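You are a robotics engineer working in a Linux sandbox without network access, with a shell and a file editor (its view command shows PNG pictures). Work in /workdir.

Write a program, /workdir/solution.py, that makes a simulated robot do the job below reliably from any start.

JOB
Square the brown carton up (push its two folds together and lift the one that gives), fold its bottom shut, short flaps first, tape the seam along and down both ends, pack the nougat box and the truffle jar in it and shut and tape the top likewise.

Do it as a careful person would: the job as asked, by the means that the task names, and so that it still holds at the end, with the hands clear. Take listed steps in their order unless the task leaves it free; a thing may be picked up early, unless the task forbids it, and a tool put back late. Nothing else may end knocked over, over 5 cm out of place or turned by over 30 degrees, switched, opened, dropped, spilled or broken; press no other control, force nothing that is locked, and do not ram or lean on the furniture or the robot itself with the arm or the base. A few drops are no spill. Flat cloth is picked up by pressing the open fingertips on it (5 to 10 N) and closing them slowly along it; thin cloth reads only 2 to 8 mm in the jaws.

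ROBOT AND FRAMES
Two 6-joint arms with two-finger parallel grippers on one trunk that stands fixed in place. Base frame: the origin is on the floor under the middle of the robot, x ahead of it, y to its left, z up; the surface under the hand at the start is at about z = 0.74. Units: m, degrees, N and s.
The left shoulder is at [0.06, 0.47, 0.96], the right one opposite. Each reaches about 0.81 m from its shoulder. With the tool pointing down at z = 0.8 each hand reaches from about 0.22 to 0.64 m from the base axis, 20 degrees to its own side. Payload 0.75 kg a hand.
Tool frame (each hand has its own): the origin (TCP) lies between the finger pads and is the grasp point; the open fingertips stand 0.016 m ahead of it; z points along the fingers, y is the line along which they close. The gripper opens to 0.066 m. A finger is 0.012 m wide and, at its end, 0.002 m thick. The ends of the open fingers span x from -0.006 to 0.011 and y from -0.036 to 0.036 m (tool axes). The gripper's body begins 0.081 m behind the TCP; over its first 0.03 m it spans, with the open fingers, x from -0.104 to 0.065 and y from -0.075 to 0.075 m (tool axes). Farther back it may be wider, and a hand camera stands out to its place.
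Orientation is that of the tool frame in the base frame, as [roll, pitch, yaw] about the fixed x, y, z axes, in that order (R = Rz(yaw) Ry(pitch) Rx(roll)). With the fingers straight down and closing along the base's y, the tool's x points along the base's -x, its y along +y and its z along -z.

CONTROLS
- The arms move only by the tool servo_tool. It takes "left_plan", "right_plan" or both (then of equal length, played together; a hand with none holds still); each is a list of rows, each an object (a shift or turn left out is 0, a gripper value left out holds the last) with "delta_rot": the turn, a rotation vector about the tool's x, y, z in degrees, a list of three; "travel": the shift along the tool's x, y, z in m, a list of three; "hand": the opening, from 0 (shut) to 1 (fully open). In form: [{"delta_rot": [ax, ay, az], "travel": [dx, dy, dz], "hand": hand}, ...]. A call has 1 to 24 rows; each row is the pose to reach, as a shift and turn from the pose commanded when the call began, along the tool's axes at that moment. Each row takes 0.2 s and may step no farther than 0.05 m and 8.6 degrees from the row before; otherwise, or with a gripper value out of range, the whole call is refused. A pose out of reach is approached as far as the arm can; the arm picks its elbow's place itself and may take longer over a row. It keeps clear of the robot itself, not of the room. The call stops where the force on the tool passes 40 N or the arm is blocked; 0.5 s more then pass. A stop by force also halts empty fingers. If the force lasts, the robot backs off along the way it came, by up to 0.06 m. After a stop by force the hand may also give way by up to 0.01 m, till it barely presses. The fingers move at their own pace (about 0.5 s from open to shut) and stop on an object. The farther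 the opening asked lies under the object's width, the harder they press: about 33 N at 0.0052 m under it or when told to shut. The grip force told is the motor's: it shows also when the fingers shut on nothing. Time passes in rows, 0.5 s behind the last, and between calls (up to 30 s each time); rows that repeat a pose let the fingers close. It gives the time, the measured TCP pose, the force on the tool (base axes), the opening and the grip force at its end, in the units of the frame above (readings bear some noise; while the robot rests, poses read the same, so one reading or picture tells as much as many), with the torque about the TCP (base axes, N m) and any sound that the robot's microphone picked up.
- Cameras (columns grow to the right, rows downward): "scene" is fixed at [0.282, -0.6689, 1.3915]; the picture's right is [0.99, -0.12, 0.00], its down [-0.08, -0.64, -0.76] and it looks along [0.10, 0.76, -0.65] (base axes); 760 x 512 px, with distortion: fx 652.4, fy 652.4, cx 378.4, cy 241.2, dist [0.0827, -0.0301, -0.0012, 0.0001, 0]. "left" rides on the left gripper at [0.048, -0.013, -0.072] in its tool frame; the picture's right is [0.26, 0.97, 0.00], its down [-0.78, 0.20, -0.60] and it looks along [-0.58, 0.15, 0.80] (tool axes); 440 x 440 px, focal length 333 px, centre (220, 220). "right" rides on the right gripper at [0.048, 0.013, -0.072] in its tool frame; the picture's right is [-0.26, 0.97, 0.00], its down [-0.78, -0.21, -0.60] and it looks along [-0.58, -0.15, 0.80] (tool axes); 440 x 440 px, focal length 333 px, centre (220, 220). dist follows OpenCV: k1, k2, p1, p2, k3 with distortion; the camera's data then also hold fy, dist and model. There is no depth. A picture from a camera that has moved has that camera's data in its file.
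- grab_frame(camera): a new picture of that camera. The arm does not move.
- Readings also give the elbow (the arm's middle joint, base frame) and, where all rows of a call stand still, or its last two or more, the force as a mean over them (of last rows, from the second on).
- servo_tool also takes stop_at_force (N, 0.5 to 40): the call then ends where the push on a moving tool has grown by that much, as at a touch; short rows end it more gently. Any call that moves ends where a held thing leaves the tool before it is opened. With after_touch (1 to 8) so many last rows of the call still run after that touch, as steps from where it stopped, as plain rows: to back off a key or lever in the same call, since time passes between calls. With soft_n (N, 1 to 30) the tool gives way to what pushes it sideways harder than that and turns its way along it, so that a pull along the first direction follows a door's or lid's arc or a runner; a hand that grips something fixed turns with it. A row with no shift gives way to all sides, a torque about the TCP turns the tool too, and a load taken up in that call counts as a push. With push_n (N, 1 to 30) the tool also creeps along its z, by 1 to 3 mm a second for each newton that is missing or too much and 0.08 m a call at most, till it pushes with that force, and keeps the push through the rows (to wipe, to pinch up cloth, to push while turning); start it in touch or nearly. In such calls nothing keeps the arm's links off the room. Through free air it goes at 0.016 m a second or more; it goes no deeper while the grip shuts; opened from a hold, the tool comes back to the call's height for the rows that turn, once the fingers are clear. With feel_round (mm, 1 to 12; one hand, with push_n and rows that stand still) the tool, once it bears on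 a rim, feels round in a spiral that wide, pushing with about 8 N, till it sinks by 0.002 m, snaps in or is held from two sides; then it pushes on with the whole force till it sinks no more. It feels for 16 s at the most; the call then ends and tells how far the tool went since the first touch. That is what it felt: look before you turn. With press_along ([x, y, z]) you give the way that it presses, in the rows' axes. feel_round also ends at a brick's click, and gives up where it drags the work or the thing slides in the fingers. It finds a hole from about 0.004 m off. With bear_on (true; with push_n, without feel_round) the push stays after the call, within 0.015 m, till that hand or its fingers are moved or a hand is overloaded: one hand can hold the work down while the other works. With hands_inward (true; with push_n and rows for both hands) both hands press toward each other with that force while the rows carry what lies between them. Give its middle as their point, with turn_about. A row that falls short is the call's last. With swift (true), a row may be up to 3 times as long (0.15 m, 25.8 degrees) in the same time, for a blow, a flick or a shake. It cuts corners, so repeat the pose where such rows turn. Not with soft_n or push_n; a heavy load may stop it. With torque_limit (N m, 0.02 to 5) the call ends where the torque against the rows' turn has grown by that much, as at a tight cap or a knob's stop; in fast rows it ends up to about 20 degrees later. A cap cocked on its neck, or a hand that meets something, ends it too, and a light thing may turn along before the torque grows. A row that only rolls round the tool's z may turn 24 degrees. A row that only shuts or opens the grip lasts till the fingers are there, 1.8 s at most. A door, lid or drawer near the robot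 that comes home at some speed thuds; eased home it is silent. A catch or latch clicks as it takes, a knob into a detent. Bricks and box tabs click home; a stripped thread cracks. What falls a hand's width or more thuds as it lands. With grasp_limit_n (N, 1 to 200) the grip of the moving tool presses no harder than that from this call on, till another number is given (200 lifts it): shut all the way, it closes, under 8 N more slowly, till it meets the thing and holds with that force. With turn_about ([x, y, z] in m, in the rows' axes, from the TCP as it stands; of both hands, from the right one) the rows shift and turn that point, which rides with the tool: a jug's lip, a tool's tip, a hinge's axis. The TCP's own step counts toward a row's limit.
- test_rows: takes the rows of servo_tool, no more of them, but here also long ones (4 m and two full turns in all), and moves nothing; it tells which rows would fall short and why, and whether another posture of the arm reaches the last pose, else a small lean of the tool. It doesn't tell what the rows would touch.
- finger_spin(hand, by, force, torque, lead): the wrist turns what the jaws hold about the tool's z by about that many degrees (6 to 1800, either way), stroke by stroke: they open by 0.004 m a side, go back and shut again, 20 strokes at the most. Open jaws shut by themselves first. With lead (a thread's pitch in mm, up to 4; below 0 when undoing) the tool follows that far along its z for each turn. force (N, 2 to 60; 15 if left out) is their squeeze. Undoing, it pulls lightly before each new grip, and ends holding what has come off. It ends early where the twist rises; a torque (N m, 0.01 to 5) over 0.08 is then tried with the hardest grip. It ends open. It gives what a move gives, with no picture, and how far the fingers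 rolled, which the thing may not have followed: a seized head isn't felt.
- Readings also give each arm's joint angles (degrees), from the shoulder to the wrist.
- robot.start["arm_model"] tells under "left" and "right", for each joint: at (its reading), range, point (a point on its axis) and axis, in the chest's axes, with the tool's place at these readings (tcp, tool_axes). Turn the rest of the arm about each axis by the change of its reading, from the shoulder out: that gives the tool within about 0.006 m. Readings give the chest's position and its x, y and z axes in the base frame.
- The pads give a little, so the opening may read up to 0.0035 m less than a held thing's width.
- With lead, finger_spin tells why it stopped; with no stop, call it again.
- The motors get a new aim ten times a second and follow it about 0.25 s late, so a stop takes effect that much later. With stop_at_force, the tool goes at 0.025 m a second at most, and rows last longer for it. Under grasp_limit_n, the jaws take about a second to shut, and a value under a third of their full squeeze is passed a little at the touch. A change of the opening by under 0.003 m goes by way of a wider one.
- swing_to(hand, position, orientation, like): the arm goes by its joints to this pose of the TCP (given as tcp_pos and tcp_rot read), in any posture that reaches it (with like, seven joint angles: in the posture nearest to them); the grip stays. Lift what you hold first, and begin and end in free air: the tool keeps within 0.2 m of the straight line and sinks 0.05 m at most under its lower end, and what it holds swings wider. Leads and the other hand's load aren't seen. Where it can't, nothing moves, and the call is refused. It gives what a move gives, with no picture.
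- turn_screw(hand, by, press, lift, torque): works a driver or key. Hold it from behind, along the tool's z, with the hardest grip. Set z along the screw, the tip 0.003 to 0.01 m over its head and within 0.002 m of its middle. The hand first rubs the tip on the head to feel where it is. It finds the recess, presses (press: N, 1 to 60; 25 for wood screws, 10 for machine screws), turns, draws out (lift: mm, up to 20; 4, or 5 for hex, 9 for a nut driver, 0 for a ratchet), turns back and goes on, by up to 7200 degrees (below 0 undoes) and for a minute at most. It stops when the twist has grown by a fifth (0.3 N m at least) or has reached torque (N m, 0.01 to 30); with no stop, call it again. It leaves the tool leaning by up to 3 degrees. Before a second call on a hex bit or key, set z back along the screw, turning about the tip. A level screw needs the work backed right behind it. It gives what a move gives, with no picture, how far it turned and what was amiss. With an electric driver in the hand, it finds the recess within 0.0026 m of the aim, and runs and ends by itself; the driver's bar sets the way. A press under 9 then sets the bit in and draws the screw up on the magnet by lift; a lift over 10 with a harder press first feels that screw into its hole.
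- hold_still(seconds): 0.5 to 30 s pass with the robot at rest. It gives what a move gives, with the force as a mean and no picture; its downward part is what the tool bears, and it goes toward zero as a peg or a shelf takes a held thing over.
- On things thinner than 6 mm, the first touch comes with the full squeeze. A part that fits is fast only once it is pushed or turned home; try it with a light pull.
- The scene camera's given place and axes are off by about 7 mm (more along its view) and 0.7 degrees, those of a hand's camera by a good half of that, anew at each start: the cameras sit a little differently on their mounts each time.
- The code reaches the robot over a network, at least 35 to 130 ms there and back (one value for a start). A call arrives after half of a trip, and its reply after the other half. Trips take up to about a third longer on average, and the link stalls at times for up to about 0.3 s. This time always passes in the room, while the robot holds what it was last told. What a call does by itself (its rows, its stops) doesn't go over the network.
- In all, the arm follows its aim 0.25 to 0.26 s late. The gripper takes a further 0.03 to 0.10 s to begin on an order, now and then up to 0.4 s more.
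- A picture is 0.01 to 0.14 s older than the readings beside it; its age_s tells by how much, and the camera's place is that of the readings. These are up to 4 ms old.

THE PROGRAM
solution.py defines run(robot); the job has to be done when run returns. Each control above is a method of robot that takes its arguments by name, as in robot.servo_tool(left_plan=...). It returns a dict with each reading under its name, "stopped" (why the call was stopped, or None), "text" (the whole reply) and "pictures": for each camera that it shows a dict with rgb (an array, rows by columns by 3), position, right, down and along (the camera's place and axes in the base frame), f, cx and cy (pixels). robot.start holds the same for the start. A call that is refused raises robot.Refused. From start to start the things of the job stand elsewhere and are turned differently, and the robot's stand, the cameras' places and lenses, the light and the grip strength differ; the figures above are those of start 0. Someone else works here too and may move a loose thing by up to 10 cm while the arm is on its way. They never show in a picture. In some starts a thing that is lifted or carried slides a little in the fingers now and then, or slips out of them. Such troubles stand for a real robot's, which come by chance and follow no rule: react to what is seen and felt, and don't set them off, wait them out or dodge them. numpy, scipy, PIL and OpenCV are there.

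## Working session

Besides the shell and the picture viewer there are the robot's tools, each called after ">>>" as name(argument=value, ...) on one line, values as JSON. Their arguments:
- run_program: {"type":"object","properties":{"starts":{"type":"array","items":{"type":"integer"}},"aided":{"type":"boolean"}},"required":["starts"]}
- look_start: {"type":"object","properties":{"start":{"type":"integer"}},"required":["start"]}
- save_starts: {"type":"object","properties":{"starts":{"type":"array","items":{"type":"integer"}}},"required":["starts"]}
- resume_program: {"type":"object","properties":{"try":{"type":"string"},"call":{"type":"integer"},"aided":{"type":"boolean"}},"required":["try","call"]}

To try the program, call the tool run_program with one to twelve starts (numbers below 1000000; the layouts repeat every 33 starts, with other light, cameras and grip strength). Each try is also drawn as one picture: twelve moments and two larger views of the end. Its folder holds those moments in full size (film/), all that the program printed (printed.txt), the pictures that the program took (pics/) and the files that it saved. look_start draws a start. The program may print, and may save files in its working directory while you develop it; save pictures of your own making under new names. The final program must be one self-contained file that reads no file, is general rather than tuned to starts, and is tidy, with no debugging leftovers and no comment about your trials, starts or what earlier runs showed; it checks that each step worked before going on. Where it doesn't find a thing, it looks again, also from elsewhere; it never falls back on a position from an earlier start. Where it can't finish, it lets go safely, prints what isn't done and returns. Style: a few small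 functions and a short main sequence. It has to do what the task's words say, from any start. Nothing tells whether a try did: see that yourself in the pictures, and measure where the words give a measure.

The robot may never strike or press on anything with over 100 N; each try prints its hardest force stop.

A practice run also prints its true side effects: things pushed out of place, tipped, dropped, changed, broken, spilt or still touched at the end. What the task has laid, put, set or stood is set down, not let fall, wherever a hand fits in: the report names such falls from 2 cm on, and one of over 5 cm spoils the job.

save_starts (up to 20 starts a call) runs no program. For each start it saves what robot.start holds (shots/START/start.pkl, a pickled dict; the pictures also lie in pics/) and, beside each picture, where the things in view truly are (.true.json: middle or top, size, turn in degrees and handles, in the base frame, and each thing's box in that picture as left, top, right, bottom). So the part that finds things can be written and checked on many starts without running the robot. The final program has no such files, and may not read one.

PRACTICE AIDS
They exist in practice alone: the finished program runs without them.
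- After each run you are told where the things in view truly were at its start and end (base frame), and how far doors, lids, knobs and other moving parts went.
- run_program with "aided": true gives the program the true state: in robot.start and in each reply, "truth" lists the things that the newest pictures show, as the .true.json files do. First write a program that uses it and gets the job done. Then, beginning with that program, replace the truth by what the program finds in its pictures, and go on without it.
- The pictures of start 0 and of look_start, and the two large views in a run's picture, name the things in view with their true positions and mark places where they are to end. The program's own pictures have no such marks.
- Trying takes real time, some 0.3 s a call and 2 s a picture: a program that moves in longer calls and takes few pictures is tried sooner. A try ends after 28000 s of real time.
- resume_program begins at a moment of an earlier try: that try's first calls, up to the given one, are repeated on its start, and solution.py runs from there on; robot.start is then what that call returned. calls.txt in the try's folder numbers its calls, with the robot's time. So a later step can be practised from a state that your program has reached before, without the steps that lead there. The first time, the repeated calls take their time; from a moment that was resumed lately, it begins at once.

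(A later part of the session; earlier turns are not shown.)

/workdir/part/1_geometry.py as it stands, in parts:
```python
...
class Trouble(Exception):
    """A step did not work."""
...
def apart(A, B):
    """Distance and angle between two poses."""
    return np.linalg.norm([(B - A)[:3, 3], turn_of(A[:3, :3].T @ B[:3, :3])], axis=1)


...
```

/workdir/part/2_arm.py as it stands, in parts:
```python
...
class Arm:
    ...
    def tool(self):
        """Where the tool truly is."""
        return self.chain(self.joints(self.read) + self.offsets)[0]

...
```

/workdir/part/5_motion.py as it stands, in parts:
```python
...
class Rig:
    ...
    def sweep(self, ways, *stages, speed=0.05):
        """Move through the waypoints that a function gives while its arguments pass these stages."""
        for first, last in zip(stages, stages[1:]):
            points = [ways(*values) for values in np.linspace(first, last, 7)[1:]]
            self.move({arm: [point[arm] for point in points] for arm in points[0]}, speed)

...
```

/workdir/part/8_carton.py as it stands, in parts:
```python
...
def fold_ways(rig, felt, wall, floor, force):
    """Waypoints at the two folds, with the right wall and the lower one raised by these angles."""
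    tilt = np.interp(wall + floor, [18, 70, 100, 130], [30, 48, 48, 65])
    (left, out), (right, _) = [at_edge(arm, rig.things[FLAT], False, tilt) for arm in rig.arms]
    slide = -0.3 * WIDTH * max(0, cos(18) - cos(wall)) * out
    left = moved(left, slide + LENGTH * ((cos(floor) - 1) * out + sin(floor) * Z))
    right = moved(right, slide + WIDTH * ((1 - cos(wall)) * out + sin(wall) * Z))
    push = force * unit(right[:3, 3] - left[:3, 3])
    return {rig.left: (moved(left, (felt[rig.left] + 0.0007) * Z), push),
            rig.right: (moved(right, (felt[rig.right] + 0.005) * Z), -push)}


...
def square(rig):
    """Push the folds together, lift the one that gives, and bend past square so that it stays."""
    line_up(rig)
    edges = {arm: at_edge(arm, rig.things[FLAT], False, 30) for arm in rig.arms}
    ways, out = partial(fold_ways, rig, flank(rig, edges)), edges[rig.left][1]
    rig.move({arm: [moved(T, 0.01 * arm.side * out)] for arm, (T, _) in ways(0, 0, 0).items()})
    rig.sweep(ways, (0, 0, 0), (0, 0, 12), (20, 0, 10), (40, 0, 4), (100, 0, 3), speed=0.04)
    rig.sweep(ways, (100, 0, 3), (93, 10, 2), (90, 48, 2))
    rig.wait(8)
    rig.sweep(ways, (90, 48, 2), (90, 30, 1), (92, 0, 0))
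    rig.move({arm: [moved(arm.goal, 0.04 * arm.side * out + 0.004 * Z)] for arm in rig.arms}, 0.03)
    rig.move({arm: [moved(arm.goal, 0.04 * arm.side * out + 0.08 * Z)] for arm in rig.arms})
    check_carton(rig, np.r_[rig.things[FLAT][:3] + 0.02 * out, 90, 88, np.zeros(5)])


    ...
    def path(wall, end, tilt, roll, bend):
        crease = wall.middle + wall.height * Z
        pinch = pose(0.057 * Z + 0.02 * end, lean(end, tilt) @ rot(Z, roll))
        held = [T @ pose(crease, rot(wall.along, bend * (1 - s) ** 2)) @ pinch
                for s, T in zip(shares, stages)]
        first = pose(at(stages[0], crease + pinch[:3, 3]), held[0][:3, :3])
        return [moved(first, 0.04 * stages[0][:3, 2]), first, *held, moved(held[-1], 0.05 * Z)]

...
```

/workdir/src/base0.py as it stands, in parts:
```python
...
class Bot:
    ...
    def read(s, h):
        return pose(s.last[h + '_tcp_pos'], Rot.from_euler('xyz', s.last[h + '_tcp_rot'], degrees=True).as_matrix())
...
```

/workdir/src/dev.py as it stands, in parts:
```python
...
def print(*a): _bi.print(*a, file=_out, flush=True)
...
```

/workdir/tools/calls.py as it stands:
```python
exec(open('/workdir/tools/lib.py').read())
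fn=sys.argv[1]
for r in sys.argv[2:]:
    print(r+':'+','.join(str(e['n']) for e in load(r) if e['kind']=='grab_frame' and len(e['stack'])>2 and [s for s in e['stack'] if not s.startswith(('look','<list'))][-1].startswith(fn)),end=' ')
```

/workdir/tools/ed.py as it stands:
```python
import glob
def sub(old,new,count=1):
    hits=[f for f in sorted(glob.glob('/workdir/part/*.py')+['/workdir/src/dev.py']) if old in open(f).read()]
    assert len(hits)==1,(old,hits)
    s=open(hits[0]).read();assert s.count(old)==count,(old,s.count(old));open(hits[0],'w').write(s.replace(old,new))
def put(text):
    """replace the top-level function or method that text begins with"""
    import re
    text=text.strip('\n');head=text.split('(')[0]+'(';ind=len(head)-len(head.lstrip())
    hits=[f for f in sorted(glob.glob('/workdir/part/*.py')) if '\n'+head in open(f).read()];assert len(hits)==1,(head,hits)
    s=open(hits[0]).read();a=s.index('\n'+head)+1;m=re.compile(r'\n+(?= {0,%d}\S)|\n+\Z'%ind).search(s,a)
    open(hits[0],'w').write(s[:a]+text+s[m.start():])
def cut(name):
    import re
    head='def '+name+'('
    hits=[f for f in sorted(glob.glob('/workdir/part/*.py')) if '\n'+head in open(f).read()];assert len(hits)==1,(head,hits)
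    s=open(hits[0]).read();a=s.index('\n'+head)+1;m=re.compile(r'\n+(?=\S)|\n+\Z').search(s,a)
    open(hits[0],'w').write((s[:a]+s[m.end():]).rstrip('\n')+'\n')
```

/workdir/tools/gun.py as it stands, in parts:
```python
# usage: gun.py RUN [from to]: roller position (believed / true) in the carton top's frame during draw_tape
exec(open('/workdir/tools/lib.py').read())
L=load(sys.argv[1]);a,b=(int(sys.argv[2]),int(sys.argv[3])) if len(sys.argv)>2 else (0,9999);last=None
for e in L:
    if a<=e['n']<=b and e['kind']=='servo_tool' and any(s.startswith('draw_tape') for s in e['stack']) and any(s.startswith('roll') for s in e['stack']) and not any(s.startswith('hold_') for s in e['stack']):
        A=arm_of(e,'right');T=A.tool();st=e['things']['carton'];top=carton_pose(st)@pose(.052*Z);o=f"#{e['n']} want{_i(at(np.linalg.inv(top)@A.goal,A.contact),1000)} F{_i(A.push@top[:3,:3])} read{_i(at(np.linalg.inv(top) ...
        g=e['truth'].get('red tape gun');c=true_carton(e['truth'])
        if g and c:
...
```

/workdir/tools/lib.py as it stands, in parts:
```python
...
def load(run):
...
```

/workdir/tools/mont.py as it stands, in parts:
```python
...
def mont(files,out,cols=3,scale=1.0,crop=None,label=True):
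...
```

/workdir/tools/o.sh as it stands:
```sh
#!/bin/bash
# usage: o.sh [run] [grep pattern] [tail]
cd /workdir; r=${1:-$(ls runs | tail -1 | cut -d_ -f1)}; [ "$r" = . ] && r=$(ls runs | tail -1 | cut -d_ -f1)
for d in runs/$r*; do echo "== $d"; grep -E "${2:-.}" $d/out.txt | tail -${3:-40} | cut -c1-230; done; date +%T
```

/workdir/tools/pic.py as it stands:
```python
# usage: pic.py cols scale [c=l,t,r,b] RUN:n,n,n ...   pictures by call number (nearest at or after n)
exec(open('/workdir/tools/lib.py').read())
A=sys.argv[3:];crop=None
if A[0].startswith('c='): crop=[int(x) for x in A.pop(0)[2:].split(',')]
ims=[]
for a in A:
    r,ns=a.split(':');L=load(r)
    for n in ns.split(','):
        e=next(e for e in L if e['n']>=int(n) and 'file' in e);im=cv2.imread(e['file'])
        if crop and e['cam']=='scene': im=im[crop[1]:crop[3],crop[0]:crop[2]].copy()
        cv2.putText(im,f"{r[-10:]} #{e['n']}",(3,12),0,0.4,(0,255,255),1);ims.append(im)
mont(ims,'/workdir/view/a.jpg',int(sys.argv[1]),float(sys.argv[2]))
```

>>> run_program(starts=[39,12,14,15], aided=true)

```text
start 39: the program ran to its end; ended at 823 s after 413 calls; force stops 0; side effects: none; picture: runs/064_start39/film.png
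truly, at the start (base frame, m): nougat box middle [0.515, 0.321, 0.757], turned 102.0 degrees; brown carton inside top [0.389, 0.092, 0.813], turned -75.0 degrees; truffle jar middle [0.356, -0.245, 0.776], turned 146.0 degrees; brown carton back bottom flap middle [0.386, -0.054, 0.751], turned to 0.0 degrees (shut 90.0, open 0.0); brown carton left top flap middle [0.504, 0.155, 0.748], turned to 0.0 degrees (shut 90.0, open 0.0); brown carton left wall middle [0.424, 0.133, 0.748], turned to 2.0 degrees (shut 90.0, open 0.0); brown carton right bottom flap middle [0.398, -0.082, 0.744], turned to -0.0 degrees (shut 90.0, open 0.0); brown carton front top flap middle [0.516, 0.127, 0.742], turned to 0.0 degrees (shut 90.0, open 0.0); brown carton front bottom flap middle [0.349, 0.081, 0.742], turned to 0.0 degrees (shut 90.0, open 0.0); brown carton left bottom flap middle [0.345, 0.111, 0.748], turned to 0.0 degrees (shut 90.0, open 0.0); brown carton back wall middle [0.47, -0.031, 0.751], turned to 178.0 degrees (shut 90.0, open 0.0); brown carton right wall middle [0.478, -0.06, 0.744], turned to 2.0 degrees (shut 90.0, open 0.0); brown carton back top flap middle [0.553, -0.008, 0.751], turned to 0.0 degrees (shut 90.0, open 0.0); brown carton right top flap middle [0.557, -0.038, 0.744], turned to -0.0 degrees (shut 90.0, open 0.0)
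truly, at the end (base frame, m): brown carton middle [0.357, 0.022, 0.742], turned -87.0 degrees; nougat box middle [0.512, 0.385, 0.757], turned -1.0 degrees; brown carton inside top [0.312, 0.02, 0.813], turned -87.0 degrees; brown carton right wall middle [0.365, -0.148, 0.744], turned to 2.0 degrees (shut 90.0, open 0.0); brown carton back wall middle [0.364, -0.118, 0.751], turned to 178.0 degrees (shut 90.0, open 0.0); brown carton right bottom flap middle [0.283, -0.152, 0.744], turned to 0.1 degrees (shut 90.0, open 0.0); brown carton left wall middle [0.355, 0.052, 0.748], turned to 2.0 degrees (shut 90.0, open 0.0); brown carton back bottom flap middle [0.277, -0.122, 0.751], turned to 0.0 degrees (shut 90.0, open 0.0); brown carton left top flap middle [0.437, 0.056, 0.748], turned to -0.0 degrees (shut 90.0, open 0.0); brown carton back top flap middle [0.45, -0.113, 0.75], turned to 0.0 degrees (shut 90.0, open 0.0); brown carton left bottom flap middle [0.273, 0.048, 0.748], turned to 0.0 degrees (shut 90.0, open 0.0); brown carton front top flap middle [0.443, 0.027, 0.742], turned to 0.4 degrees (shut 90.0, open 0.0); brown carton front bottom flap middle [0.27, 0.018, 0.742], turned to 0.1 degrees (shut 90.0, open 0.0); red tape gun middle [0.575, -0.476, 0.769], turned -19.0 degrees; leaflet middle [0.762, 0.045, 0.873], turned -78.0 degrees
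truly, parts that move: brown carton back bottom flap turns from 90 (shut) to 0 (open) degrees: 0 at the start, 0 to 0 on the way, 0 at the end; brown carton left top flap turns from 90 (shut) to 0 (open) degrees: 0 at the start, 0 to 0 on the way, -0 at the end; brown carton left wall turns from 90 (shut) to 0 (open) degrees: 2 at the start, 2 to 8.8 on the way, 2 at the end; brown carton right bottom flap turns from 90 (shut) to 0 (open) degrees: -0 at the start, -0 to 0.1 on the way, 0.1 at the end; brown carton front top flap turns from 90 (shut) to 0 (open) degrees: 0 at the start, 0 to 0.4 on the way, 0.4 at the end; brown carton front bottom flap turns from 90 (shut) to 0 (open) degrees: 0 at the start, 0 to 0.1 on the way, 0.1 at the end; brown carton left bottom flap turns from 90 (shut) to 0 (open) degrees: 0 at the start, 0 to 0 on the way, 0 at the end; brown carton back wall turns from 90 (shut) to 0 (open) degrees: 178 at the start, 171.2 to 178 on the way, 178 at the end

start 12: the program ran to its end; ended at 771 s after 390 calls; force stops 0; side effects: none; picture: runs/064_start12/film.png
truly, at the start (base frame, m): brown carton middle [0.445, -0.009, 0.742], turned -93.0 degrees; nougat box middle [0.356, 0.296, 0.757], turned -23.0 degrees; brown carton inside top [0.4, -0.006, 0.813], turned -93.0 degrees; truffle jar middle [0.439, -0.283, 0.776], turned 128.0 degrees; brown carton left bottom flap middle [0.364, 0.026, 0.748], turned to 0.0 degrees (shut 90.0, open 0.0); brown carton back bottom flap middle [0.35, -0.143, 0.751], turned to 0.0 degrees (shut 90.0, open 0.0); brown carton front bottom flap middle [0.358, -0.004, 0.742], turned to 0.0 degrees (shut 90.0, open 0.0); brown carton back wall middle [0.437, -0.148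, 0.751], turned to 178.0 degrees (shut 90.0, open 0.0); brown carton left wall middle [0.446, 0.021, 0.748], turned to 2.0 degrees (shut 90.0, open 0.0); brown carton back top flap middle [0.523, -0.153, 0.751], turned to 0.0 degrees (shut 90.0, open 0.0); brown carton left top flap middle [0.529, 0.017, 0.748], turned to 0.0 degrees (shut 90.0, open 0.0); brown carton front top flap middle [0.531, -0.014, 0.742], turned to 0.0 degrees (shut 90.0, open 0.0)
truly, at the end (base frame, m): brown carton middle [0.361, 0.027, 0.742], turned -86.0 degrees; nougat box middle [0.355, 0.394, 0.757], turned -180.0 degrees; brown carton inside top [0.316, 0.024, 0.813], turned -86.0 degrees; truffle jar middle [0.397, -0.567, 0.776], turned -42.0 degrees; brown carton right wall middle [0.371, -0.143, 0.744], turned to 2.0 degrees (shut 90.0, open 0.0); brown carton back wall middle [0.37, -0.113, 0.751], turned to 178.0 degrees (shut 90.0, open 0.0); brown carton right bottom flap middle [0.289, -0.148, 0.744], turned to 0.0 degrees (shut 90.0, open 0.0); brown carton left wall middle [0.359, 0.057, 0.748], turned to 2.0 degrees (shut 90.0, open 0.0); brown carton back bottom flap middle [0.283, -0.118, 0.751], turned to 0.0 degrees (shut 90.0, open 0.0); brown carton left top flap middle [0.441, 0.062, 0.748], turned to 0.0 degrees (shut 90.0, open 0.0); brown carton back top flap middle [0.456, -0.108, 0.751], turned to 0.0 degrees (shut 90.0, open 0.0); brown carton left bottom flap middle [0.277, 0.052, 0.748], turned to 0.0 degrees (shut 90.0, open 0.0); brown carton front top flap middle [0.447, 0.032, 0.742], turned to 0.0 degrees (shut 90.0, open 0.0); brown carton front bottom flap middle [0.275, 0.021, 0.742], turned to 0.2 degrees (shut 90.0, open 0.0); red tape gun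 middle [0.55, -0.466, 0.769], turned -19.0 degrees; leaflet middle [0.808, 0.072, 0.873], turned -96.0 degrees
truly, parts that move: brown carton left bottom flap turns from 90 (shut) to 0 (open) degrees: 0 at the start, 0 to 0 on the way, 0 at the end; brown carton back bottom flap turns from 90 (shut) to 0 (open) degrees: 0 at the start, 0 to 0 on the way, 0 at the end; brown carton front bottom flap turns from 90 (shut) to 0 (open) degrees: 0 at the start, 0 to 0.2 on the way, 0.2 at the end; brown carton back wall turns from 90 (shut) to 0 (open) degrees: 178 at the start, 170.8 to 178 on the way, 178 at the end; brown carton left wall turns from 90 (shut) to 0 (open) degrees: 2 at the start, 2 to 9.2 on the way, 2 at the end; brown carton back top flap turns from 90 (shut) to 0 (open) degrees: 0 at the start, 0 to 0 on the way, 0 at the end; brown carton left top flap turns from 90 (shut) to 0 (open) degrees: 0 at the start, 0 to 0 on the way, 0 at the end; brown carton front top flap turns from 90 (shut) to 0 (open) degrees: 0 at the start, 0 to 0 on the way, 0 at the end

start 14: the program ran to its end; ended at 821 s after 404 calls; force stops 0; side effects: none; picture: runs/064_start14/film.png
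truly, at the start (base frame, m): brown carton middle [0.455, 0.02, 0.742], turned -90.0 degrees; nougat box middle [0.456, 0.289, 0.757], turned 119.0 degrees; brown carton inside top [0.41, 0.02, 0.813], turned -90.0 degrees; truffle jar middle [0.421, -0.276, 0.776], turned -121.0 degrees; brown carton back bottom flap middle [0.369, -0.12, 0.751], turned to 0.0 degrees (shut 90.0, open 0.0); brown carton back wall middle [0.455, -0.12, 0.751], turned to 178.0 degrees (shut 90.0, open 0.0); brown carton left bottom flap middle [0.373, 0.05, 0.748], turned to 0.0 degrees (shut 90.0, open 0.0); brown carton left wall middle [0.455, 0.05, 0.748], turned to 2.0 degrees (shut 90.0, open 0.0); brown carton front bottom flap middle [0.369, 0.02, 0.742], turned to 0.0 degrees (shut 90.0, open 0.0); brown carton back top flap middle [0.541, -0.12, 0.751], turned to 0.0 degrees (shut 90.0, open 0.0); brown carton left top flap middle [0.537, 0.05, 0.748], turned to 0.0 degrees (shut 90.0, open 0.0); brown carton front top flap middle [0.541, 0.02, 0.742], turned to 0.0 degrees (shut 90.0, open 0.0); red tape gun middle [0.489, -0.416, 0.769], turned 10.0 degrees
truly, at the end (base frame, m): brown carton middle [0.364, 0.028, 0.742], turned -86.0 degrees; nougat box middle [0.454, 0.391, 0.757], turned 0.0 degrees; brown carton inside top [0.319, 0.024, 0.813], turned -86.0 degrees; truffle jar middle [0.367, -0.568, 0.776], turned 69.0 degrees; brown carton right wall middle [0.376, -0.142, 0.744], turned to 2.0 degrees (shut 90.0, open 0.0); brown carton back wall middle [0.373, -0.112, 0.751], turned to 178.0 degrees (shut 90.0, open 0.0); brown carton right bottom flap middle [0.293, -0.148, 0.744], turned to 0.0 degrees (shut 90.0, open 0.0); brown carton left wall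 middle [0.361, 0.058, 0.748], turned to 2.0 degrees (shut 90.0, open 0.0); brown carton back bottom flap middle [0.287, -0.118, 0.751], turned to 0.0 degrees (shut 90.0, open 0.0); brown carton left top flap middle [0.444, 0.063, 0.748], turned to 0.0 degrees (shut 90.0, open 0.0); brown carton back top flap middle [0.46, -0.106, 0.751], turned to 0.0 degrees (shut 90.0, open 0.0); brown carton left bottom flap middle [0.279, 0.052, 0.748], turned to 0.0 degrees (shut 90.0, open 0.0); brown carton front top flap middle [0.45, 0.034, 0.742], turned to 0.1 degrees (shut 90.0, open 0.0); brown carton front bottom flap middle [0.277, 0.022, 0.742], turned to 0.3 degrees (shut 90.0, open 0.0); red tape gun middle [0.523, -0.468, 0.769], turned -19.0 degrees
truly, parts that move: brown carton back bottom flap turns from 90 (shut) to 0 (open) degrees: 0 at the start, 0 to 0 on the way, 0 at the end; brown carton back wall turns from 90 (shut) to 0 (open) degrees: 178 at the start, 170.9 to 178 on the way, 178 at the end; brown carton left bottom flap turns from 90 (shut) to 0 (open) degrees: 0 at the start, 0 to 0 on the way, 0 at the end; brown carton left wall turns from 90 (shut) to 0 (open) degrees: 2 at the start, 2 to 9.1 on the way, 2 at the end; brown carton front bottom flap turns from 90 (shut) to 0 (open) degrees: 0 at the start, 0 to 0.4 on the way, 0.3 at the end; brown carton back top flap turns from 90 (shut) to 0 (open) degrees: 0 at the start, 0 to 0 on the way, 0 at the end; brown carton left top flap turns from 90 (shut) to 0 (open) degrees: 0 at the start, 0 to 0 on the way, 0 at the end; brown carton front top flap turns from 90 (shut) to 0 (open) degrees: 0 at the start, 0 to 0.1 on the way, 0.1 at the end

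start 15: the program ran to its end; ended at 812 s after 390 calls; force stops 0; side effects: none; picture: runs/064_start15/film.png
truly, at the start (base frame, m): brown carton middle [0.497, 0.022, 0.742], turned -114.0 degrees; nougat box middle [0.524, 0.26, 0.757], turned 122.0 degrees; brown carton inside top [0.456, 0.041, 0.813], turned -114.0 degrees; truffle jar middle [0.368, -0.279, 0.776], turned -144.0 degrees; brown carton left bottom flap middle [0.434, 0.084, 0.748], turned to 0.0 degrees (shut 90.0, open 0.0); brown carton front bottom flap middle [0.418, 0.058, 0.742], turned to 0.0 degrees (shut 90.0, open 0.0); brown carton back bottom flap middle [0.36, -0.07, 0.751], turned to 0.0 degrees (shut 90.0, open 0.0); brown carton left wall middle [0.509, 0.05, 0.748], turned to 2.0 degrees (shut 90.0, open 0.0); brown carton back wall middle [0.439, -0.105, 0.751], turned to 178.0 degrees (shut 90.0, open 0.0); brown carton left top flap middle [0.584, 0.016, 0.748], turned to 0.0 degrees (shut 90.0, open 0.0); brown carton front top flap middle [0.575, -0.013, 0.742], turned to 0.0 degrees (shut 90.0, open 0.0); brown carton back top flap middle [0.518, -0.141, 0.751], turned to 0.0 degrees (shut 90.0, open 0.0)
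truly, at the end (base frame, m): brown carton middle [0.361, 0.022, 0.742], turned -86.0 degrees; nougat box middle [0.518, 0.384, 0.757], turned -1.0 degrees; truffle jar middle [0.36, -0.575, 0.776], turned 46.0 degrees; brown carton right wall middle [0.374, -0.148, 0.744], turned to 2.0 degrees (shut 90.0, open 0.0); brown carton back wall middle [0.372, -0.118, 0.751], turned to 178.0 degrees (shut 90.0, open 0.0); brown carton right bottom flap middle [0.292, -0.154, 0.744], turned to 0.1 degrees (shut 90.0, open 0.0); brown carton left wall middle [0.359, 0.052, 0.748], turned to 2.0 degrees (shut 90.0, open 0.0); brown carton back bottom flap middle [0.286, -0.124, 0.751], turned to 0.0 degrees (shut 90.0, open 0.0); brown carton left top flap middle [0.441, 0.058, 0.748], turned to 0.0 degrees (shut 90.0, open 0.0); brown carton back top flap middle [0.458, -0.111, 0.751], turned to 0.0 degrees (shut 90.0, open 0.0); brown carton left bottom flap middle [0.277, 0.046, 0.748], turned to 0.0 degrees (shut 90.0, open 0.0); brown carton front top flap middle [0.448, 0.028, 0.742], turned to 0.0 degrees (shut 90.0, open 0.0); brown carton front bottom flap middle [0.275, 0.015, 0.742], turned to 0.4 degrees (shut 90.0, open 0.0); red tape gun middle [0.514, -0.475, 0.769], turned -20.0 degrees; leaflet middle [0.785, -0.047, 0.873], turned -106.0 degrees
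truly, parts that move: brown carton left bottom flap turns from 90 (shut) to 0 (open) degrees: 0 at the start, 0 to 0 on the way, 0 at the end; brown carton front bottom flap turns from 90 (shut) to 0 (open) degrees: 0 at the start, 0 to 0.4 on the way, 0.4 at the end; brown carton back bottom flap turns from 90 (shut) to 0 (open) degrees: 0 at the start, 0 to 0 on the way, 0 at the end; brown carton left wall turns from 90 (shut) to 0 (open) degrees: 2 at the start, 2 to 9.5 on the way, 2 at the end; brown carton back wall turns from 90 (shut) to 0 (open) degrees: 178 at the start, 170.5 to 178 on the way, 178 at the end; brown carton left top flap turns from 90 (shut) to 0 (open) degrees: 0 at the start, 0 to 0 on the way, 0 at the end; brown carton front top flap turns from 90 (shut) to 0 (open) degrees: 0 at the start, 0 to 0 on the way, 0 at the end; brown carton back top flap turns from 90 (shut) to 0 (open) degrees: 0 at the start, 0 to 0 on the way, 0 at the end
```

```bash
cd /workdir && tools/o.sh . "RES|While|CRASH|Error"
```

```text
== runs/064_start12
RES hl 0.7:  hr7 a0=2.0 span341,340 a=7.9
RES hl 1.7:  hr7 a0=2.0 span341,340 a=8.5
RES hl 2.7:  hr7 a0=2.0 span340,340 a=8.2
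RES hl 3.7:  hr7 a0=2.0 span341,340 a=8.7
RES hl 4.7:  hr7 a0=2.0 span341,340 a=9.2
RES hl 1.2:  hr6 a0=2.0 span341,341 a=2.0  hr9 a0=2.0 span341,340 a=8.2  hr10.5 a0=2.0 span299,298 a=2.0  hr12 a0=2.0 span299,298 a=2.0
== runs/064_start14
RES hl 0.7:  hr7 a0=2.0 span341,340 a=8.0
RES hl 1.7:  hr7 a0=2.0 span341,340 a=9.1
RES hl 2.7:  hr7 a0=2.0 span341,340 a=8.7
RES hl 3.7:  hr7 a0=2.0 span341,339 a=9.0
RES hl 4.7:  hr7 a0=2.0 span341,294 a=2.0
RES hl 1.2:  hr6 a0=2.0 span341,340 a=7.7  hr9 a0=2.0 span341,340 a=9.0  hr10.5 a0=2.0 span300,299 a=2.0  hr12 a0=2.0 span298,299 a=2.0
== runs/064_start15
RES hl 0.7:  hr7 a0=2.0 span341,340 a=7.8
RES hl 1.7:  hr7 a0=2.0 span340,340 a=8.8
RES hl 2.7:  hr7 a0=2.0 span340,340 a=8.8
RES hl 3.7:  hr7 a0=2.0 span340,339 a=9.1
RES hl 4.7:  hr7 a0=2.0 span340,340 a=9.5
RES hl 1.2:  hr6 a0=2.0 span341,340 a=7.6  hr9 a0=2.0 span341,340 a=5.4  hr10.5 a0=2.0 span299,299 a=2.0  hr12 a0=2.0 span299,299 a=2.0
== runs/064_start39
RES hl 0.7:  hr7 a0=2.0 span341,340 a=8.2
RES hl 1.7:  hr7 a0=2.0 span341,340 a=8.7
RES hl 2.7:  hr7 a0=2.0 span341,340 a=8.4
RES hl 3.7:  hr7 a0=2.0 span341,295 a=2.0
RES hl 4.7:  hr7 a0=2.0 span341,298 a=2.0
RES hl 1.2:  hr6 a0=2.0 span340,340 a=8.8  hr9 a0=2.0 span341,341 a=2.9  hr10.5 a0=2.0 span297,295 a=2.0  hr12 a0=2.0 span297,296 a=2.0
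19:37:19
```

```bash
cd /workdir && export OMP_NUM_THREADS=1; python3 - <<'E'
exec(open('tools/ed.py').read())
sub("(felt[rig.left] + 0.0007)","(felt[rig.left] + 0.0018)")
sub("(felt[rig.right] + 0.005)","(felt[rig.right] + 0.0076)")
sub("""(20, 0, 10), (40, 0, 4), (100, 0, 3), speed=0.04)
""","""(20, 0, 10), (40, 0, 4), speed=0.04)
    wanted = apart(rig.left.goal, rig.right.goal)[0]
    if abs(apart(rig.left.tool(), rig.right.tool())[0] - wanted) > 0.011:
        rig.sweep(ways, (40, 0, 4), (0, 0, 8), (0, 0, 0))
        raise Trouble("the fold does not give")
    rig.sweep(ways, (40, 0, 4), (100, 0, 3), speed=0.04)
""")
E
python3 tools/calls.py check_tape 062_start3 062_start13; echo; python3 tools/gun.py 062_start3 | tail -22;  python3 tools/pic.py 6 0.6 $(python3 tools/calls.py check_tape 062_start3 062_start13)
```

```text
062_start3:407,413,674,680,756,761 062_start13:407,413,707,784,791 
#377 want[30 0 12] F[-1 0 -6] read[42 1 12] true[46 7 11] th70 beta38 C[-2 1 0] h-0 [90 90 1 1] rip, rip 
#378 want[30 0 12] F[-1 0 -6] read[31 1 12] true[34 4 11] th68 beta37 C[-2 1 0] h-0 [90 90 1 1]  
#384 want[-145 0 -47] F[0 0 0] read[-76 -1 9] true[-73 1 10] th42 beta37 C[-2 1 0] h-0 [90 90 1 1] rip, rip, rip, rip 
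#385 want[-145 0 -47] F[0 0 0] read[-107 -1 -49] true[-117 -1 -61] th42 beta36 C[-2 0 0] h-0 [90 90 1 1] rip, rip 
#386 want[-145 0 -47] F[0 0 0] read[-148 0 -47] true[-162 -1 -56] th61 beta36 C[-2 0 0] h-0 [90 90 1 1] snap 
#387 want[-145 0 30] F[0 0 0] read[-145 1 29] true[-160 -4 22] th65 beta35 C[-2 1 0] h-0 [90 90 1 1]  
#643 want[115 0 -6] F[0 0 0] read[98 3 -11] true[114 16 -17] th95 beta37 C[-3 1 0] h-0 [? 90 90 90] rip 
#644 want[115 0 -6] F[0 0 0] read[116 1 -6] true[117 15 -8] th98 beta37 C[-3 1 0] h-0 [? 90 90 90]  
#645 want[30 0 12] F[-1 0 -6] read[41 1 13] true[46 13 11] th70 beta37 C[-3 1 0] h-0 [? 90 90 90] snap, rip, rip 
#646 want[30 0 12] F[-1 0 -6] read[29 1 13] true[34 15 12] th69 beta38 C[-3 1 0] h-0 [? 90 90 90]  
#652 want[-145 0 -47] F[0 0 0] read[-75 -1 11] true[-69 9 12] th42 beta37 C[-3 1 0] h-0 [? 90 90 90] rip, rip, rip 
#653 want[-145 0 -47] F[0 0 0] read[-108 -1 -50] true[-118 1 -63] th42 beta35 C[-3 1 0] h-0 [? 90 90 90] rip, rip, snap, rip 
#654 want[-145 0 -47] F[0 0 0] read[-146 1 -48] true[-162 2 -57] th62 beta35 C[-3 1 0] h-0 [? 90 90 90] snap 
#655 want[-145 0 30] F[0 0 0] read[-148 2 30] true[-165 1 21] th66 beta34 C[-3 1 0] h-0 [? 90 90 90]  
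#725 want[115 0 -6] F[0 0 0] read[96 5 -7] true[114 16 -13] th95 beta36 C[-3 1 0] h-0 [? 90 90 90] rip, snap, rip, snap, rip 
#726 want[115 0 -6] F[0 0 0] read[114 0 -8] true[123 13 -11] th96 beta36 C[-3 1 0] h-0 [? 90 90 90]  
#727 want[30 0 12] F[-1 0 -6] read[37 -1 8] true[61 9 11] th65 beta36 C[-3 1 0] h-0 [? 90 90 90] rip, rip 
#728 want[30 0 12] F[-1 0 -6] read[27 -1 8] true[51 5 11] th63 beta35 C[-3 1 0] h-0 [? 90 90 90]  
#734 want[-145 0 -47] F[0 0 0] read[-83 -5 0] true[-63 1 11] th39 beta35 C[-3 1 0] h-0 [? 90 90 90] rip, rip 
#735 want[-145 0 -47] F[0 0 0] read[-112 -2 -48] true[-117 -3 -58] th41 beta33 C[-3 1 0] h-0 [? 90 90 90] snap, rip, snap, rip 
#736 want[-145 0 -47] F[0 0 0] read[-147 0 -48] true[-156 -3 -56] th61 beta33 C[-3 1 0] h-0 [? 90 90 90] snap 
#737 want[-145 0 30] F[0 0 0] read[-147 2 29] true[-156 -1 22] th64 beta33 C[-3 1 0] h-0 [? 90 90 90]  
```

View /workdir/view/a.jpg

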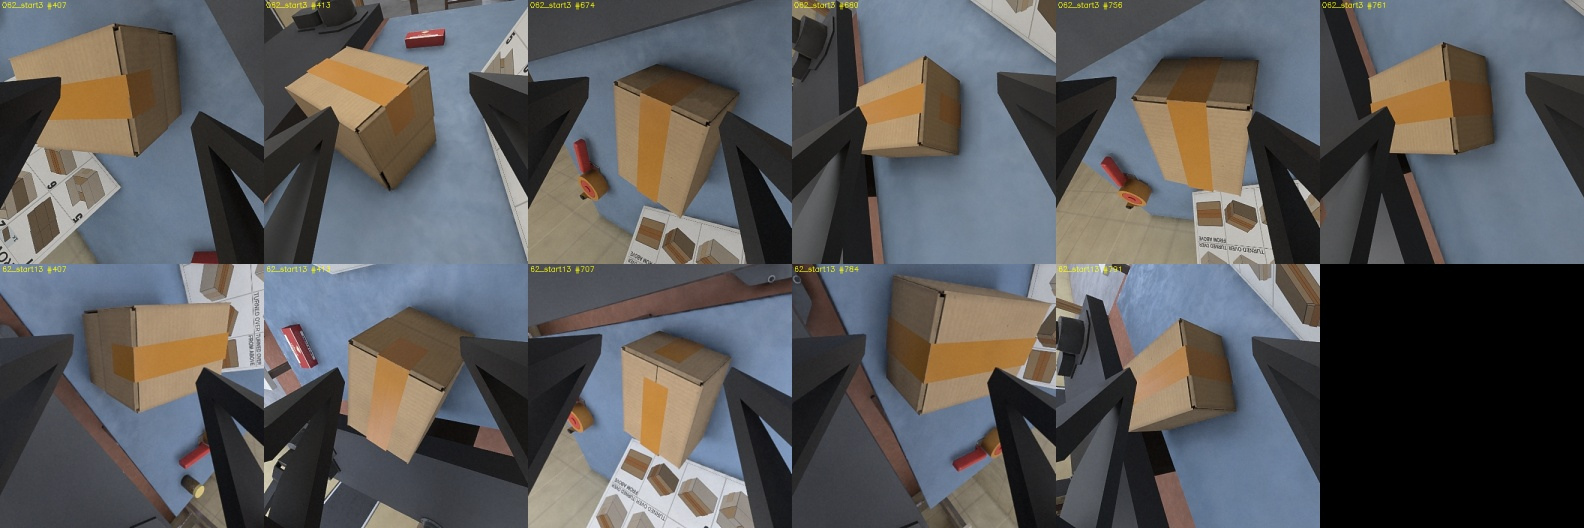

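```bash
cd /workdir && export OMP_NUM_THREADS=1; cat > tools/snd.py <<'E'
# usage: snd.py RUNPREFIX : sounds during each draw_tape
exec(open('/workdir/tools/lib.py').read())
for d in sorted(glob.glob(f'/workdir/runs/{sys.argv[1]}*')):
    r=os.path.basename(d);L=load(r);o='';last=0
    for e in L:
        if e['kind']=='servo_tool' and any(s.startswith('draw_tape') for s in e['stack']) and any(s.startswith('roll') for s in e['stack']):
            if e['n']-last>20: o+=f"\n   #{e['n']} "
            last=e['n'];o+=str(e['rep'].get('heard','')).replace('rip','r').replace('snap','S').replace(', ','')+'|'
    print(r,o.replace('\n',''))
E
python3 tools/snd.py 062; python3 tools/snd.py 059; python3 tools/gun.py 062_start13 | tail -16 | head -8
```

```text
062_start0    #373 rr||rr||rrrr|rr|S||   #640 rr||rr||rrrr|rr|S||
062_start13    #375 rr||rr||rrrr|r|S||   #675 rr||r|r|rrrr|SrSr|S||   #752 rr||rr||rrr|rr|S||
062_start26    #373 rr||rr|r|rrrr|rr|S||   #643 rr||rr|r|rrr|rr|SrS||
062_start3    #375 r||rr||rrrr|rr|S||   #643 r||Srr||rrr|rrSr|S||   #725 rSrSr||rr||rr|SrSr|S||
062_start34    #374 rr||rr|r|rrr|rr|S||   #644 rr||rr||rrrr|rrSr|SrS||
062_start37    #370 r||rr|r|rrrr|rr|S||   #663 rr||rr|r|rrr|rrSr|S||
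062_start39    #478 rr||rr|r|rrr|rr|S||   #746 rr||rr|r|rrr|rrSr|S||
062_start40    #391 rr||rr||rrrr|rr|S||   #662 rr||rr|r|rrr|rrSr|SrS||
062_start41    #373 r||rr|r|rrr|rr|S||   #641 rr||rr|r|rrr|rrSr|S||
062_start42    #371 r||rr|r|rrrr|rr|S||   #639 rr||rr|r|rrr|rrSr|S||
062_start43    #407 rr||rr|r|rrr|rr|S||   #675 rr||rr|r|rrrr|rr|SrS||
062_start44    #360 rr||rr|r|rrr|rr|S||   #632 rr||rr|r|rrr|rrSr|SrS||
059_start0    #367 rr||rr||rrrr|rr|||   #445 rr||rr||rrrr|rr|||
059_start19    #369 rr||rr||rrr|rr|S||   #640 rr||rr|r|rrr|rrrSr|S||
059_start2    #387 rr||rr|r|rrrr|rr|S||   #654 rr||rr|r|rrr|rrSr|S||
059_start24    #404 rr||rr|r|rrrr|rr|S||   #672 rSrSr||rr|r|rrr|rrSr|S||
059_start3    #370 rr||rr|r|rrr|rr|||   #448 rr||rr||rrrr|rr|||
059_start5    #373 rr||rr|r|rrr|rr|||
#675 want[115 0 -6] F[0 0 0] read[99 2 -9] true[114 3 -13] th96 beta48 C[3 -1 0] h0 [90 90 90 90] rip, rip 
#676 want[115 0 -6] F[0 0 0] read[113 -2 -9] true[121 -1 -10] th96 beta48 C[3 -1 0] h0 [90 90 90 90]  
#677 want[30 0 12] F[-1 0 -6] read[77 -11 7] true[105 -5 7] th61 beta50 C[3 -1 0] h0 [90 90 90 90] rip 
#678 want[30 0 12] F[-1 0 -6] read[27 0 12] true[55 1 11] th63 beta48 C[3 -1 0] h0 [90 90 90 90] rip 
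#684 want[-145 0 -47] F[0 0 0] read[-81 -3 3] true[-60 -4 10] th40 beta47 C[3 -1 0] h0 [90 90 90 90] rip, rip, rip, rip 
#685 want[-145 0 -47] F[0 0 0] read[-113 -2 -48] true[-116 0 -59] th42 beta47 C[3 -1 0] h0 [90 90 90 90] snap, rip, snap, rip 
#686 want[-145 0 -47] F[0 0 0] read[-147 0 -50] true[-150 2 -58] th60 beta47 C[3 -1 0] h0 [90 90 90 90] snap 
#687 want[-145 0 30] F[0 0 0] read[-146 1 29] true[-149 2 21] th64 beta47 C[3 -1 0] h0 [90 90 90 90]  
```

```bash
cd /workdir && export OMP_NUM_THREADS=1; cat > /tmp/a.py <<'E'
exec(open('/workdir/tools/lib.py').read())
L=load('062_start3')
for n in (643,645,653,654,725):
    e=next(e for e in L if e['n']==n);t=e['rep']['text'];print(n,[l for l in t.split('\n') if 'heard' in l or 'snap' in l or 'force' in l][:6])
print({k:v for k,v in e['truth'].items() if 'tape' in k})
E
python3 /tmp/a.py; for s in 0 26 34 37 39 40 41 42 43 44; do echo "== $s"; python3 tools/gun.py 062_start$s | awk 'NR==1||NR==3||NR==6||NR==9||NR==11||NR==14' | sed 's/want[^]]*] F[^]]*] //; s/ h-\?[0-9] \[[^]]*\]//'; done; grep -h "DONE 16" runs/062_start3{,7,4}/out.txt | cut -c1-60
```

```text
643 ['left_contact_force: [-0.1, -2.9, 24.8]', 'left_gripper_force: 0.0', 'right_contact_force: [7.1, 2.0, -8.7]', 'right_gripper_force: 28.1', 'heard: rip']
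645 ['left_contact_force: [-0.8, -2.1, 25.6]', 'left_gripper_force: 0.0', 'right_contact_force: [6.4, 6.8, 3.6]', 'right_gripper_force: 28.4', 'heard: snap, rip, rip']
653 ['left_contact_force: [-0.2, 0.1, 24.8]', 'left_gripper_force: 0.2', 'right_contact_force: [-7.1, 8.9, -9.3]', 'right_gripper_force: 27.7', 'heard: rip, rip, snap, rip']
654 ['left_contact_force: [0.1, -0.3, 24.1]', 'left_gripper_force: 0.0', 'right_contact_force: [1.0, -7.7, -3.2]', 'right_gripper_force: 28.2', 'heard: snap']
725 ['left_contact_force: [-1.5, 1.7, 27.0]', 'left_gripper_force: 0.0', 'right_contact_force: [9.9, 3.6, -7.9]', 'right_gripper_force: 28.2', 'heard: rip, snap, rip, snap, rip']
{'red tape gun': {'name': 'red tape gun', 'centre': [0.518, -0.086, 0.968], 'size': [0.307, 0.125, 0.058], 'yaw': 120.0, 'tilt': 94, 'foot_top_z': [0.809, 1.128], 'handles': [[0.507, -0.088, 1.063]]}}
== 0
#373 read[101 3 -11] true[113 -3 -14] th95 beta35 C[-4 -3 0] rip, rip 
#375 read[42 0 10] true[49 -6 11] th69 beta35 C[-4 -3 0] rip, rip 
#383 read[-113 0 -52] true[-117 -3 -56] th40 beta35 C[-4 -3 0] rip, rip 
#640 read[105 5 -8] true[116 0 -10] th95 beta35 C[-3 -3 0] rip, rip 
#642 read[38 0 10] true[44 -5 11] th69 beta34 C[-3 -3 0] rip, rip 
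#650 read[-114 -2 -50] true[-118 0 -53] th39 beta36 C[-3 -3 0] rip, rip 
== 26
#373 read[97 6 -6] true[114 3 -9] th94 beta53 C[3 0 0] rip, rip 
#375 read[45 -1 10] true[48 -5 11] th71 beta53 C[3 0 0] rip, rip 
#383 read[-107 0 -45] true[-117 2 -55] th39 beta54 C[3 0 0] rip, rip 
#643 read[98 2 -11] true[113 -6 -14] th95 beta53 C[3 0 0] rip, rip 
#645 read[44 0 10] true[45 -9 10] th71 beta53 C[3 0 0] rip, rip 
#653 read[-109 0 -45] true[-118 -6 -53] th38 beta53 C[3 0 0] rip, rip 
== 34
#374 read[98 4 -10] true[115 3 -14] th94 beta53 C[4 1 0] rip, rip 
#376 read[43 0 10] true[47 1 11] th71 beta53 C[4 1 0] rip, rip 
#384 read[-111 2 -46] true[-116 6 -52] th37 beta54 C[4 1 0] rip, rip 
#644 read[99 4 -10] true[114 5 -15] th95 beta47 C[4 1 0] rip, rip 
#646 read[39 0 10] true[45 3 11] th69 beta47 C[4 1 0] rip, rip 
#654 read[-111 -1 -49] true[-118 5 -55] th40 beta47 C[4 1 0] rip, rip, snap, rip 
== 37
#370 read[97 6 -2] true[114 -2 -5] th95 beta56 C[-9 -3 0] rip 
#372 read[42 0 9] true[43 -5 11] th72 beta57 C[-9 -3 0] rip, rip 
#380 read[-103 0 -45] true[-118 -1 -58] th42 beta56 C[-9 -3 0] rip, rip 
#663 read[97 4 -10] true[113 0 -14] th95 beta53 C[-9 -2 0] rip, rip 
#665 read[40 1 11] true[42 -2 10] th71 beta53 C[-9 -2 0] rip, rip 
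#673 read[-105 0 -46] true[-117 1 -59] th43 beta54 C[-9 -2 0] rip, rip, snap, rip 
== 39
#478 read[102 3 -11] true[115 1 -15] th95 beta35 C[-1 -3 0] rip, rip 
#480 read[45 1 12] true[47 0 11] th70 beta35 C[-1 -3 0] rip, rip 
#489 read[-110 -1 -49] true[-117 -6 -59] th39 beta34 C[-1 -3 0] rip, rip 
#746 read[101 1 -11] true[115 8 -16] th95 beta35 C[-1 -3 0] rip, rip 
#748 read[40 1 12] true[43 5 11] th69 beta35 C[-1 -3 0] rip, rip 
#756 read[-113 1 -49] true[-118 0 -57] th38 beta33 C[-1 -3 0] rip, rip, snap, rip 
== 40
#391 read[100 4 -9] true[113 5 -14] th96 beta35 C[-1 -2 0] rip, rip 
#393 read[38 0 11] true[43 2 10] th70 beta35 C[-1 -2 0] rip, rip 
#401 read[-111 -1 -48] true[-117 4 -56] th41 beta35 C[-1 -2 0] rip, rip 
#662 read[101 2 -10] true[114 0 -14] th95 beta43 C[-1 -1 0] rip, rip 
#664 read[38 0 11] true[42 -1 11] th71 beta43 C[-1 -1 0] rip, rip 
#672 read[-111 -2 -49] true[-116 -1 -55] th40 beta43 C[-1 -1 0] rip, rip, snap, rip 
== 41
#373 read[98 4 -3] true[114 -2 -6] th94 beta54 C[2 2 0] rip 
#375 read[43 0 9] true[41 -6 11] th72 beta54 C[2 2 0] rip, rip 
#383 read[-102 0 -45] true[-118 -8 -61] th41 beta54 C[2 1 0] rip, rip 
#641 read[97 3 -11] true[115 -4 -14] th94 beta54 C[3 2 0] rip, rip 
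#643 read[45 -1 10] true[43 -8 10] th71 beta54 C[3 2 0] rip, rip 
#652 read[-107 -1 -45] true[-117 -5 -54] th38 beta55 C[3 2 0] rip, rip, snap, rip 
== 42
#371 read[98 5 -1] true[114 3 -4] th94 beta54 C[6 -1 0] rip 
#373 read[46 1 11] true[45 -2 11] th71 beta54 C[6 -1 0] rip, rip 
#381 read[-101 -1 -45] true[-116 -3 -61] th40 beta54 C[7 -1 0] rip, rip 
#639 read[97 2 -13] true[115 -4 -17] th94 beta53 C[7 -2 0] rip, rip 
#641 read[44 1 11] true[41 -4 11] th72 beta54 C[7 -2 0] rip, rip 
#649 read[-105 0 -46] true[-117 -6 -60] th39 beta53 C[7 -1 0] rip, rip, snap, rip 
== 43
#407 read[96 4 7] true[110 0 2] th95 beta52 C[1 -1 0] rip, rip 
#409 read[42 -2 11] true[44 -4 10] th72 beta53 C[1 -1 0] rip, rip 
#417 read[-111 0 -45] true[-118 -5 -52] th38 beta52 C[1 -1 0] rip, rip 
#675 read[99 2 -9] true[115 -7 -11] th95 beta53 C[1 -1 0] rip, rip 
#677 read[42 -1 9] true[39 -11 10] th73 beta53 C[1 -1 0] rip, rip 
#685 read[-107 0 -43] true[-116 -7 -49] th38 beta54 C[1 -1 0] rip, rip 
== 44
#360 read[101 3 -8] true[113 1 -11] th95 beta37 C[-2 -3 0] rip, rip 
#362 read[39 0 10] true[39 -2 11] th70 beta37 C[-2 -3 0] rip, rip 
#370 read[-109 -1 -49] true[-118 -5 -56] th40 beta36 C[-2 -3 0] rip, rip 
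#632 read[104 3 -10] true[113 6 -13] th95 beta35 C[-3 -4 0] rip, rip 
#634 read[38 1 10] true[40 4 11] th70 beta36 C[-3 -4 0] rip, rip 
#642 read[-110 -2 -48] true[-117 -5 -54] th38 beta34 C[-3 -3 0] rip, rip, snap, rip 
DONE 16 folding the long top flaps call=607 t=1394 C[351 -27
DONE 16 folding the long top flaps call=627 t=1374 C[347 -31
DONE 16 folding the long top flaps call=607 t=1340 C[362 -24
```

```bash
cd /workdir && export OMP_NUM_THREADS=1; ls view | head -80; cat > /tmp/a.py <<'E'
exec(open('/workdir/tools/lib.py').read())
best=[]
for r in ('062_start3','062_start13','062_start0','062_start26','062_start40','062_start41'):
    for f in glob.glob(f'/workdir/runs/{r}/pics/*t.png'):
        im=cv2.imread(f).astype(int);w=(im.min(2)>140)&(np.ptp(im,axis=2)<25);best.append((w.mean(),f))
best.sort(reverse=True);print(best[:8])
mont([cv2.imread(f) for _,f in best[:8]],'/workdir/view/a.jpg',4,0.9)
E
python3 /tmp/a.py
```

```text
a.jpg
b.jpg
[(np.float64(0.305025826446281), '/workdir/runs/062_start13/pics/805_left.png'), (np.float64(0.3006043388429752), '/workdir/runs/062_start13/pics/726_left.png'), (np.float64(0.26384814049586774), '/workdir/runs/062_start13/pics/414_left.png'), (np.float64(0.2191322314049587), '/workdir/runs/062_start13/pics/676_right.png'), (np.float64(0.2178254132231405), '/workdir/runs/062_start13/pics/305_right.png'), (np.float64(0.2125413223140496), '/workdir/runs/062_start13/pics/362_right.png'), (np.float64(0.19111053719008264), '/workdir/runs/062_start13/pics/279_right.png'), (np.float64(0.17189049586776858), '/workdir/runs/062_start13/pics/221_left.png')]
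```

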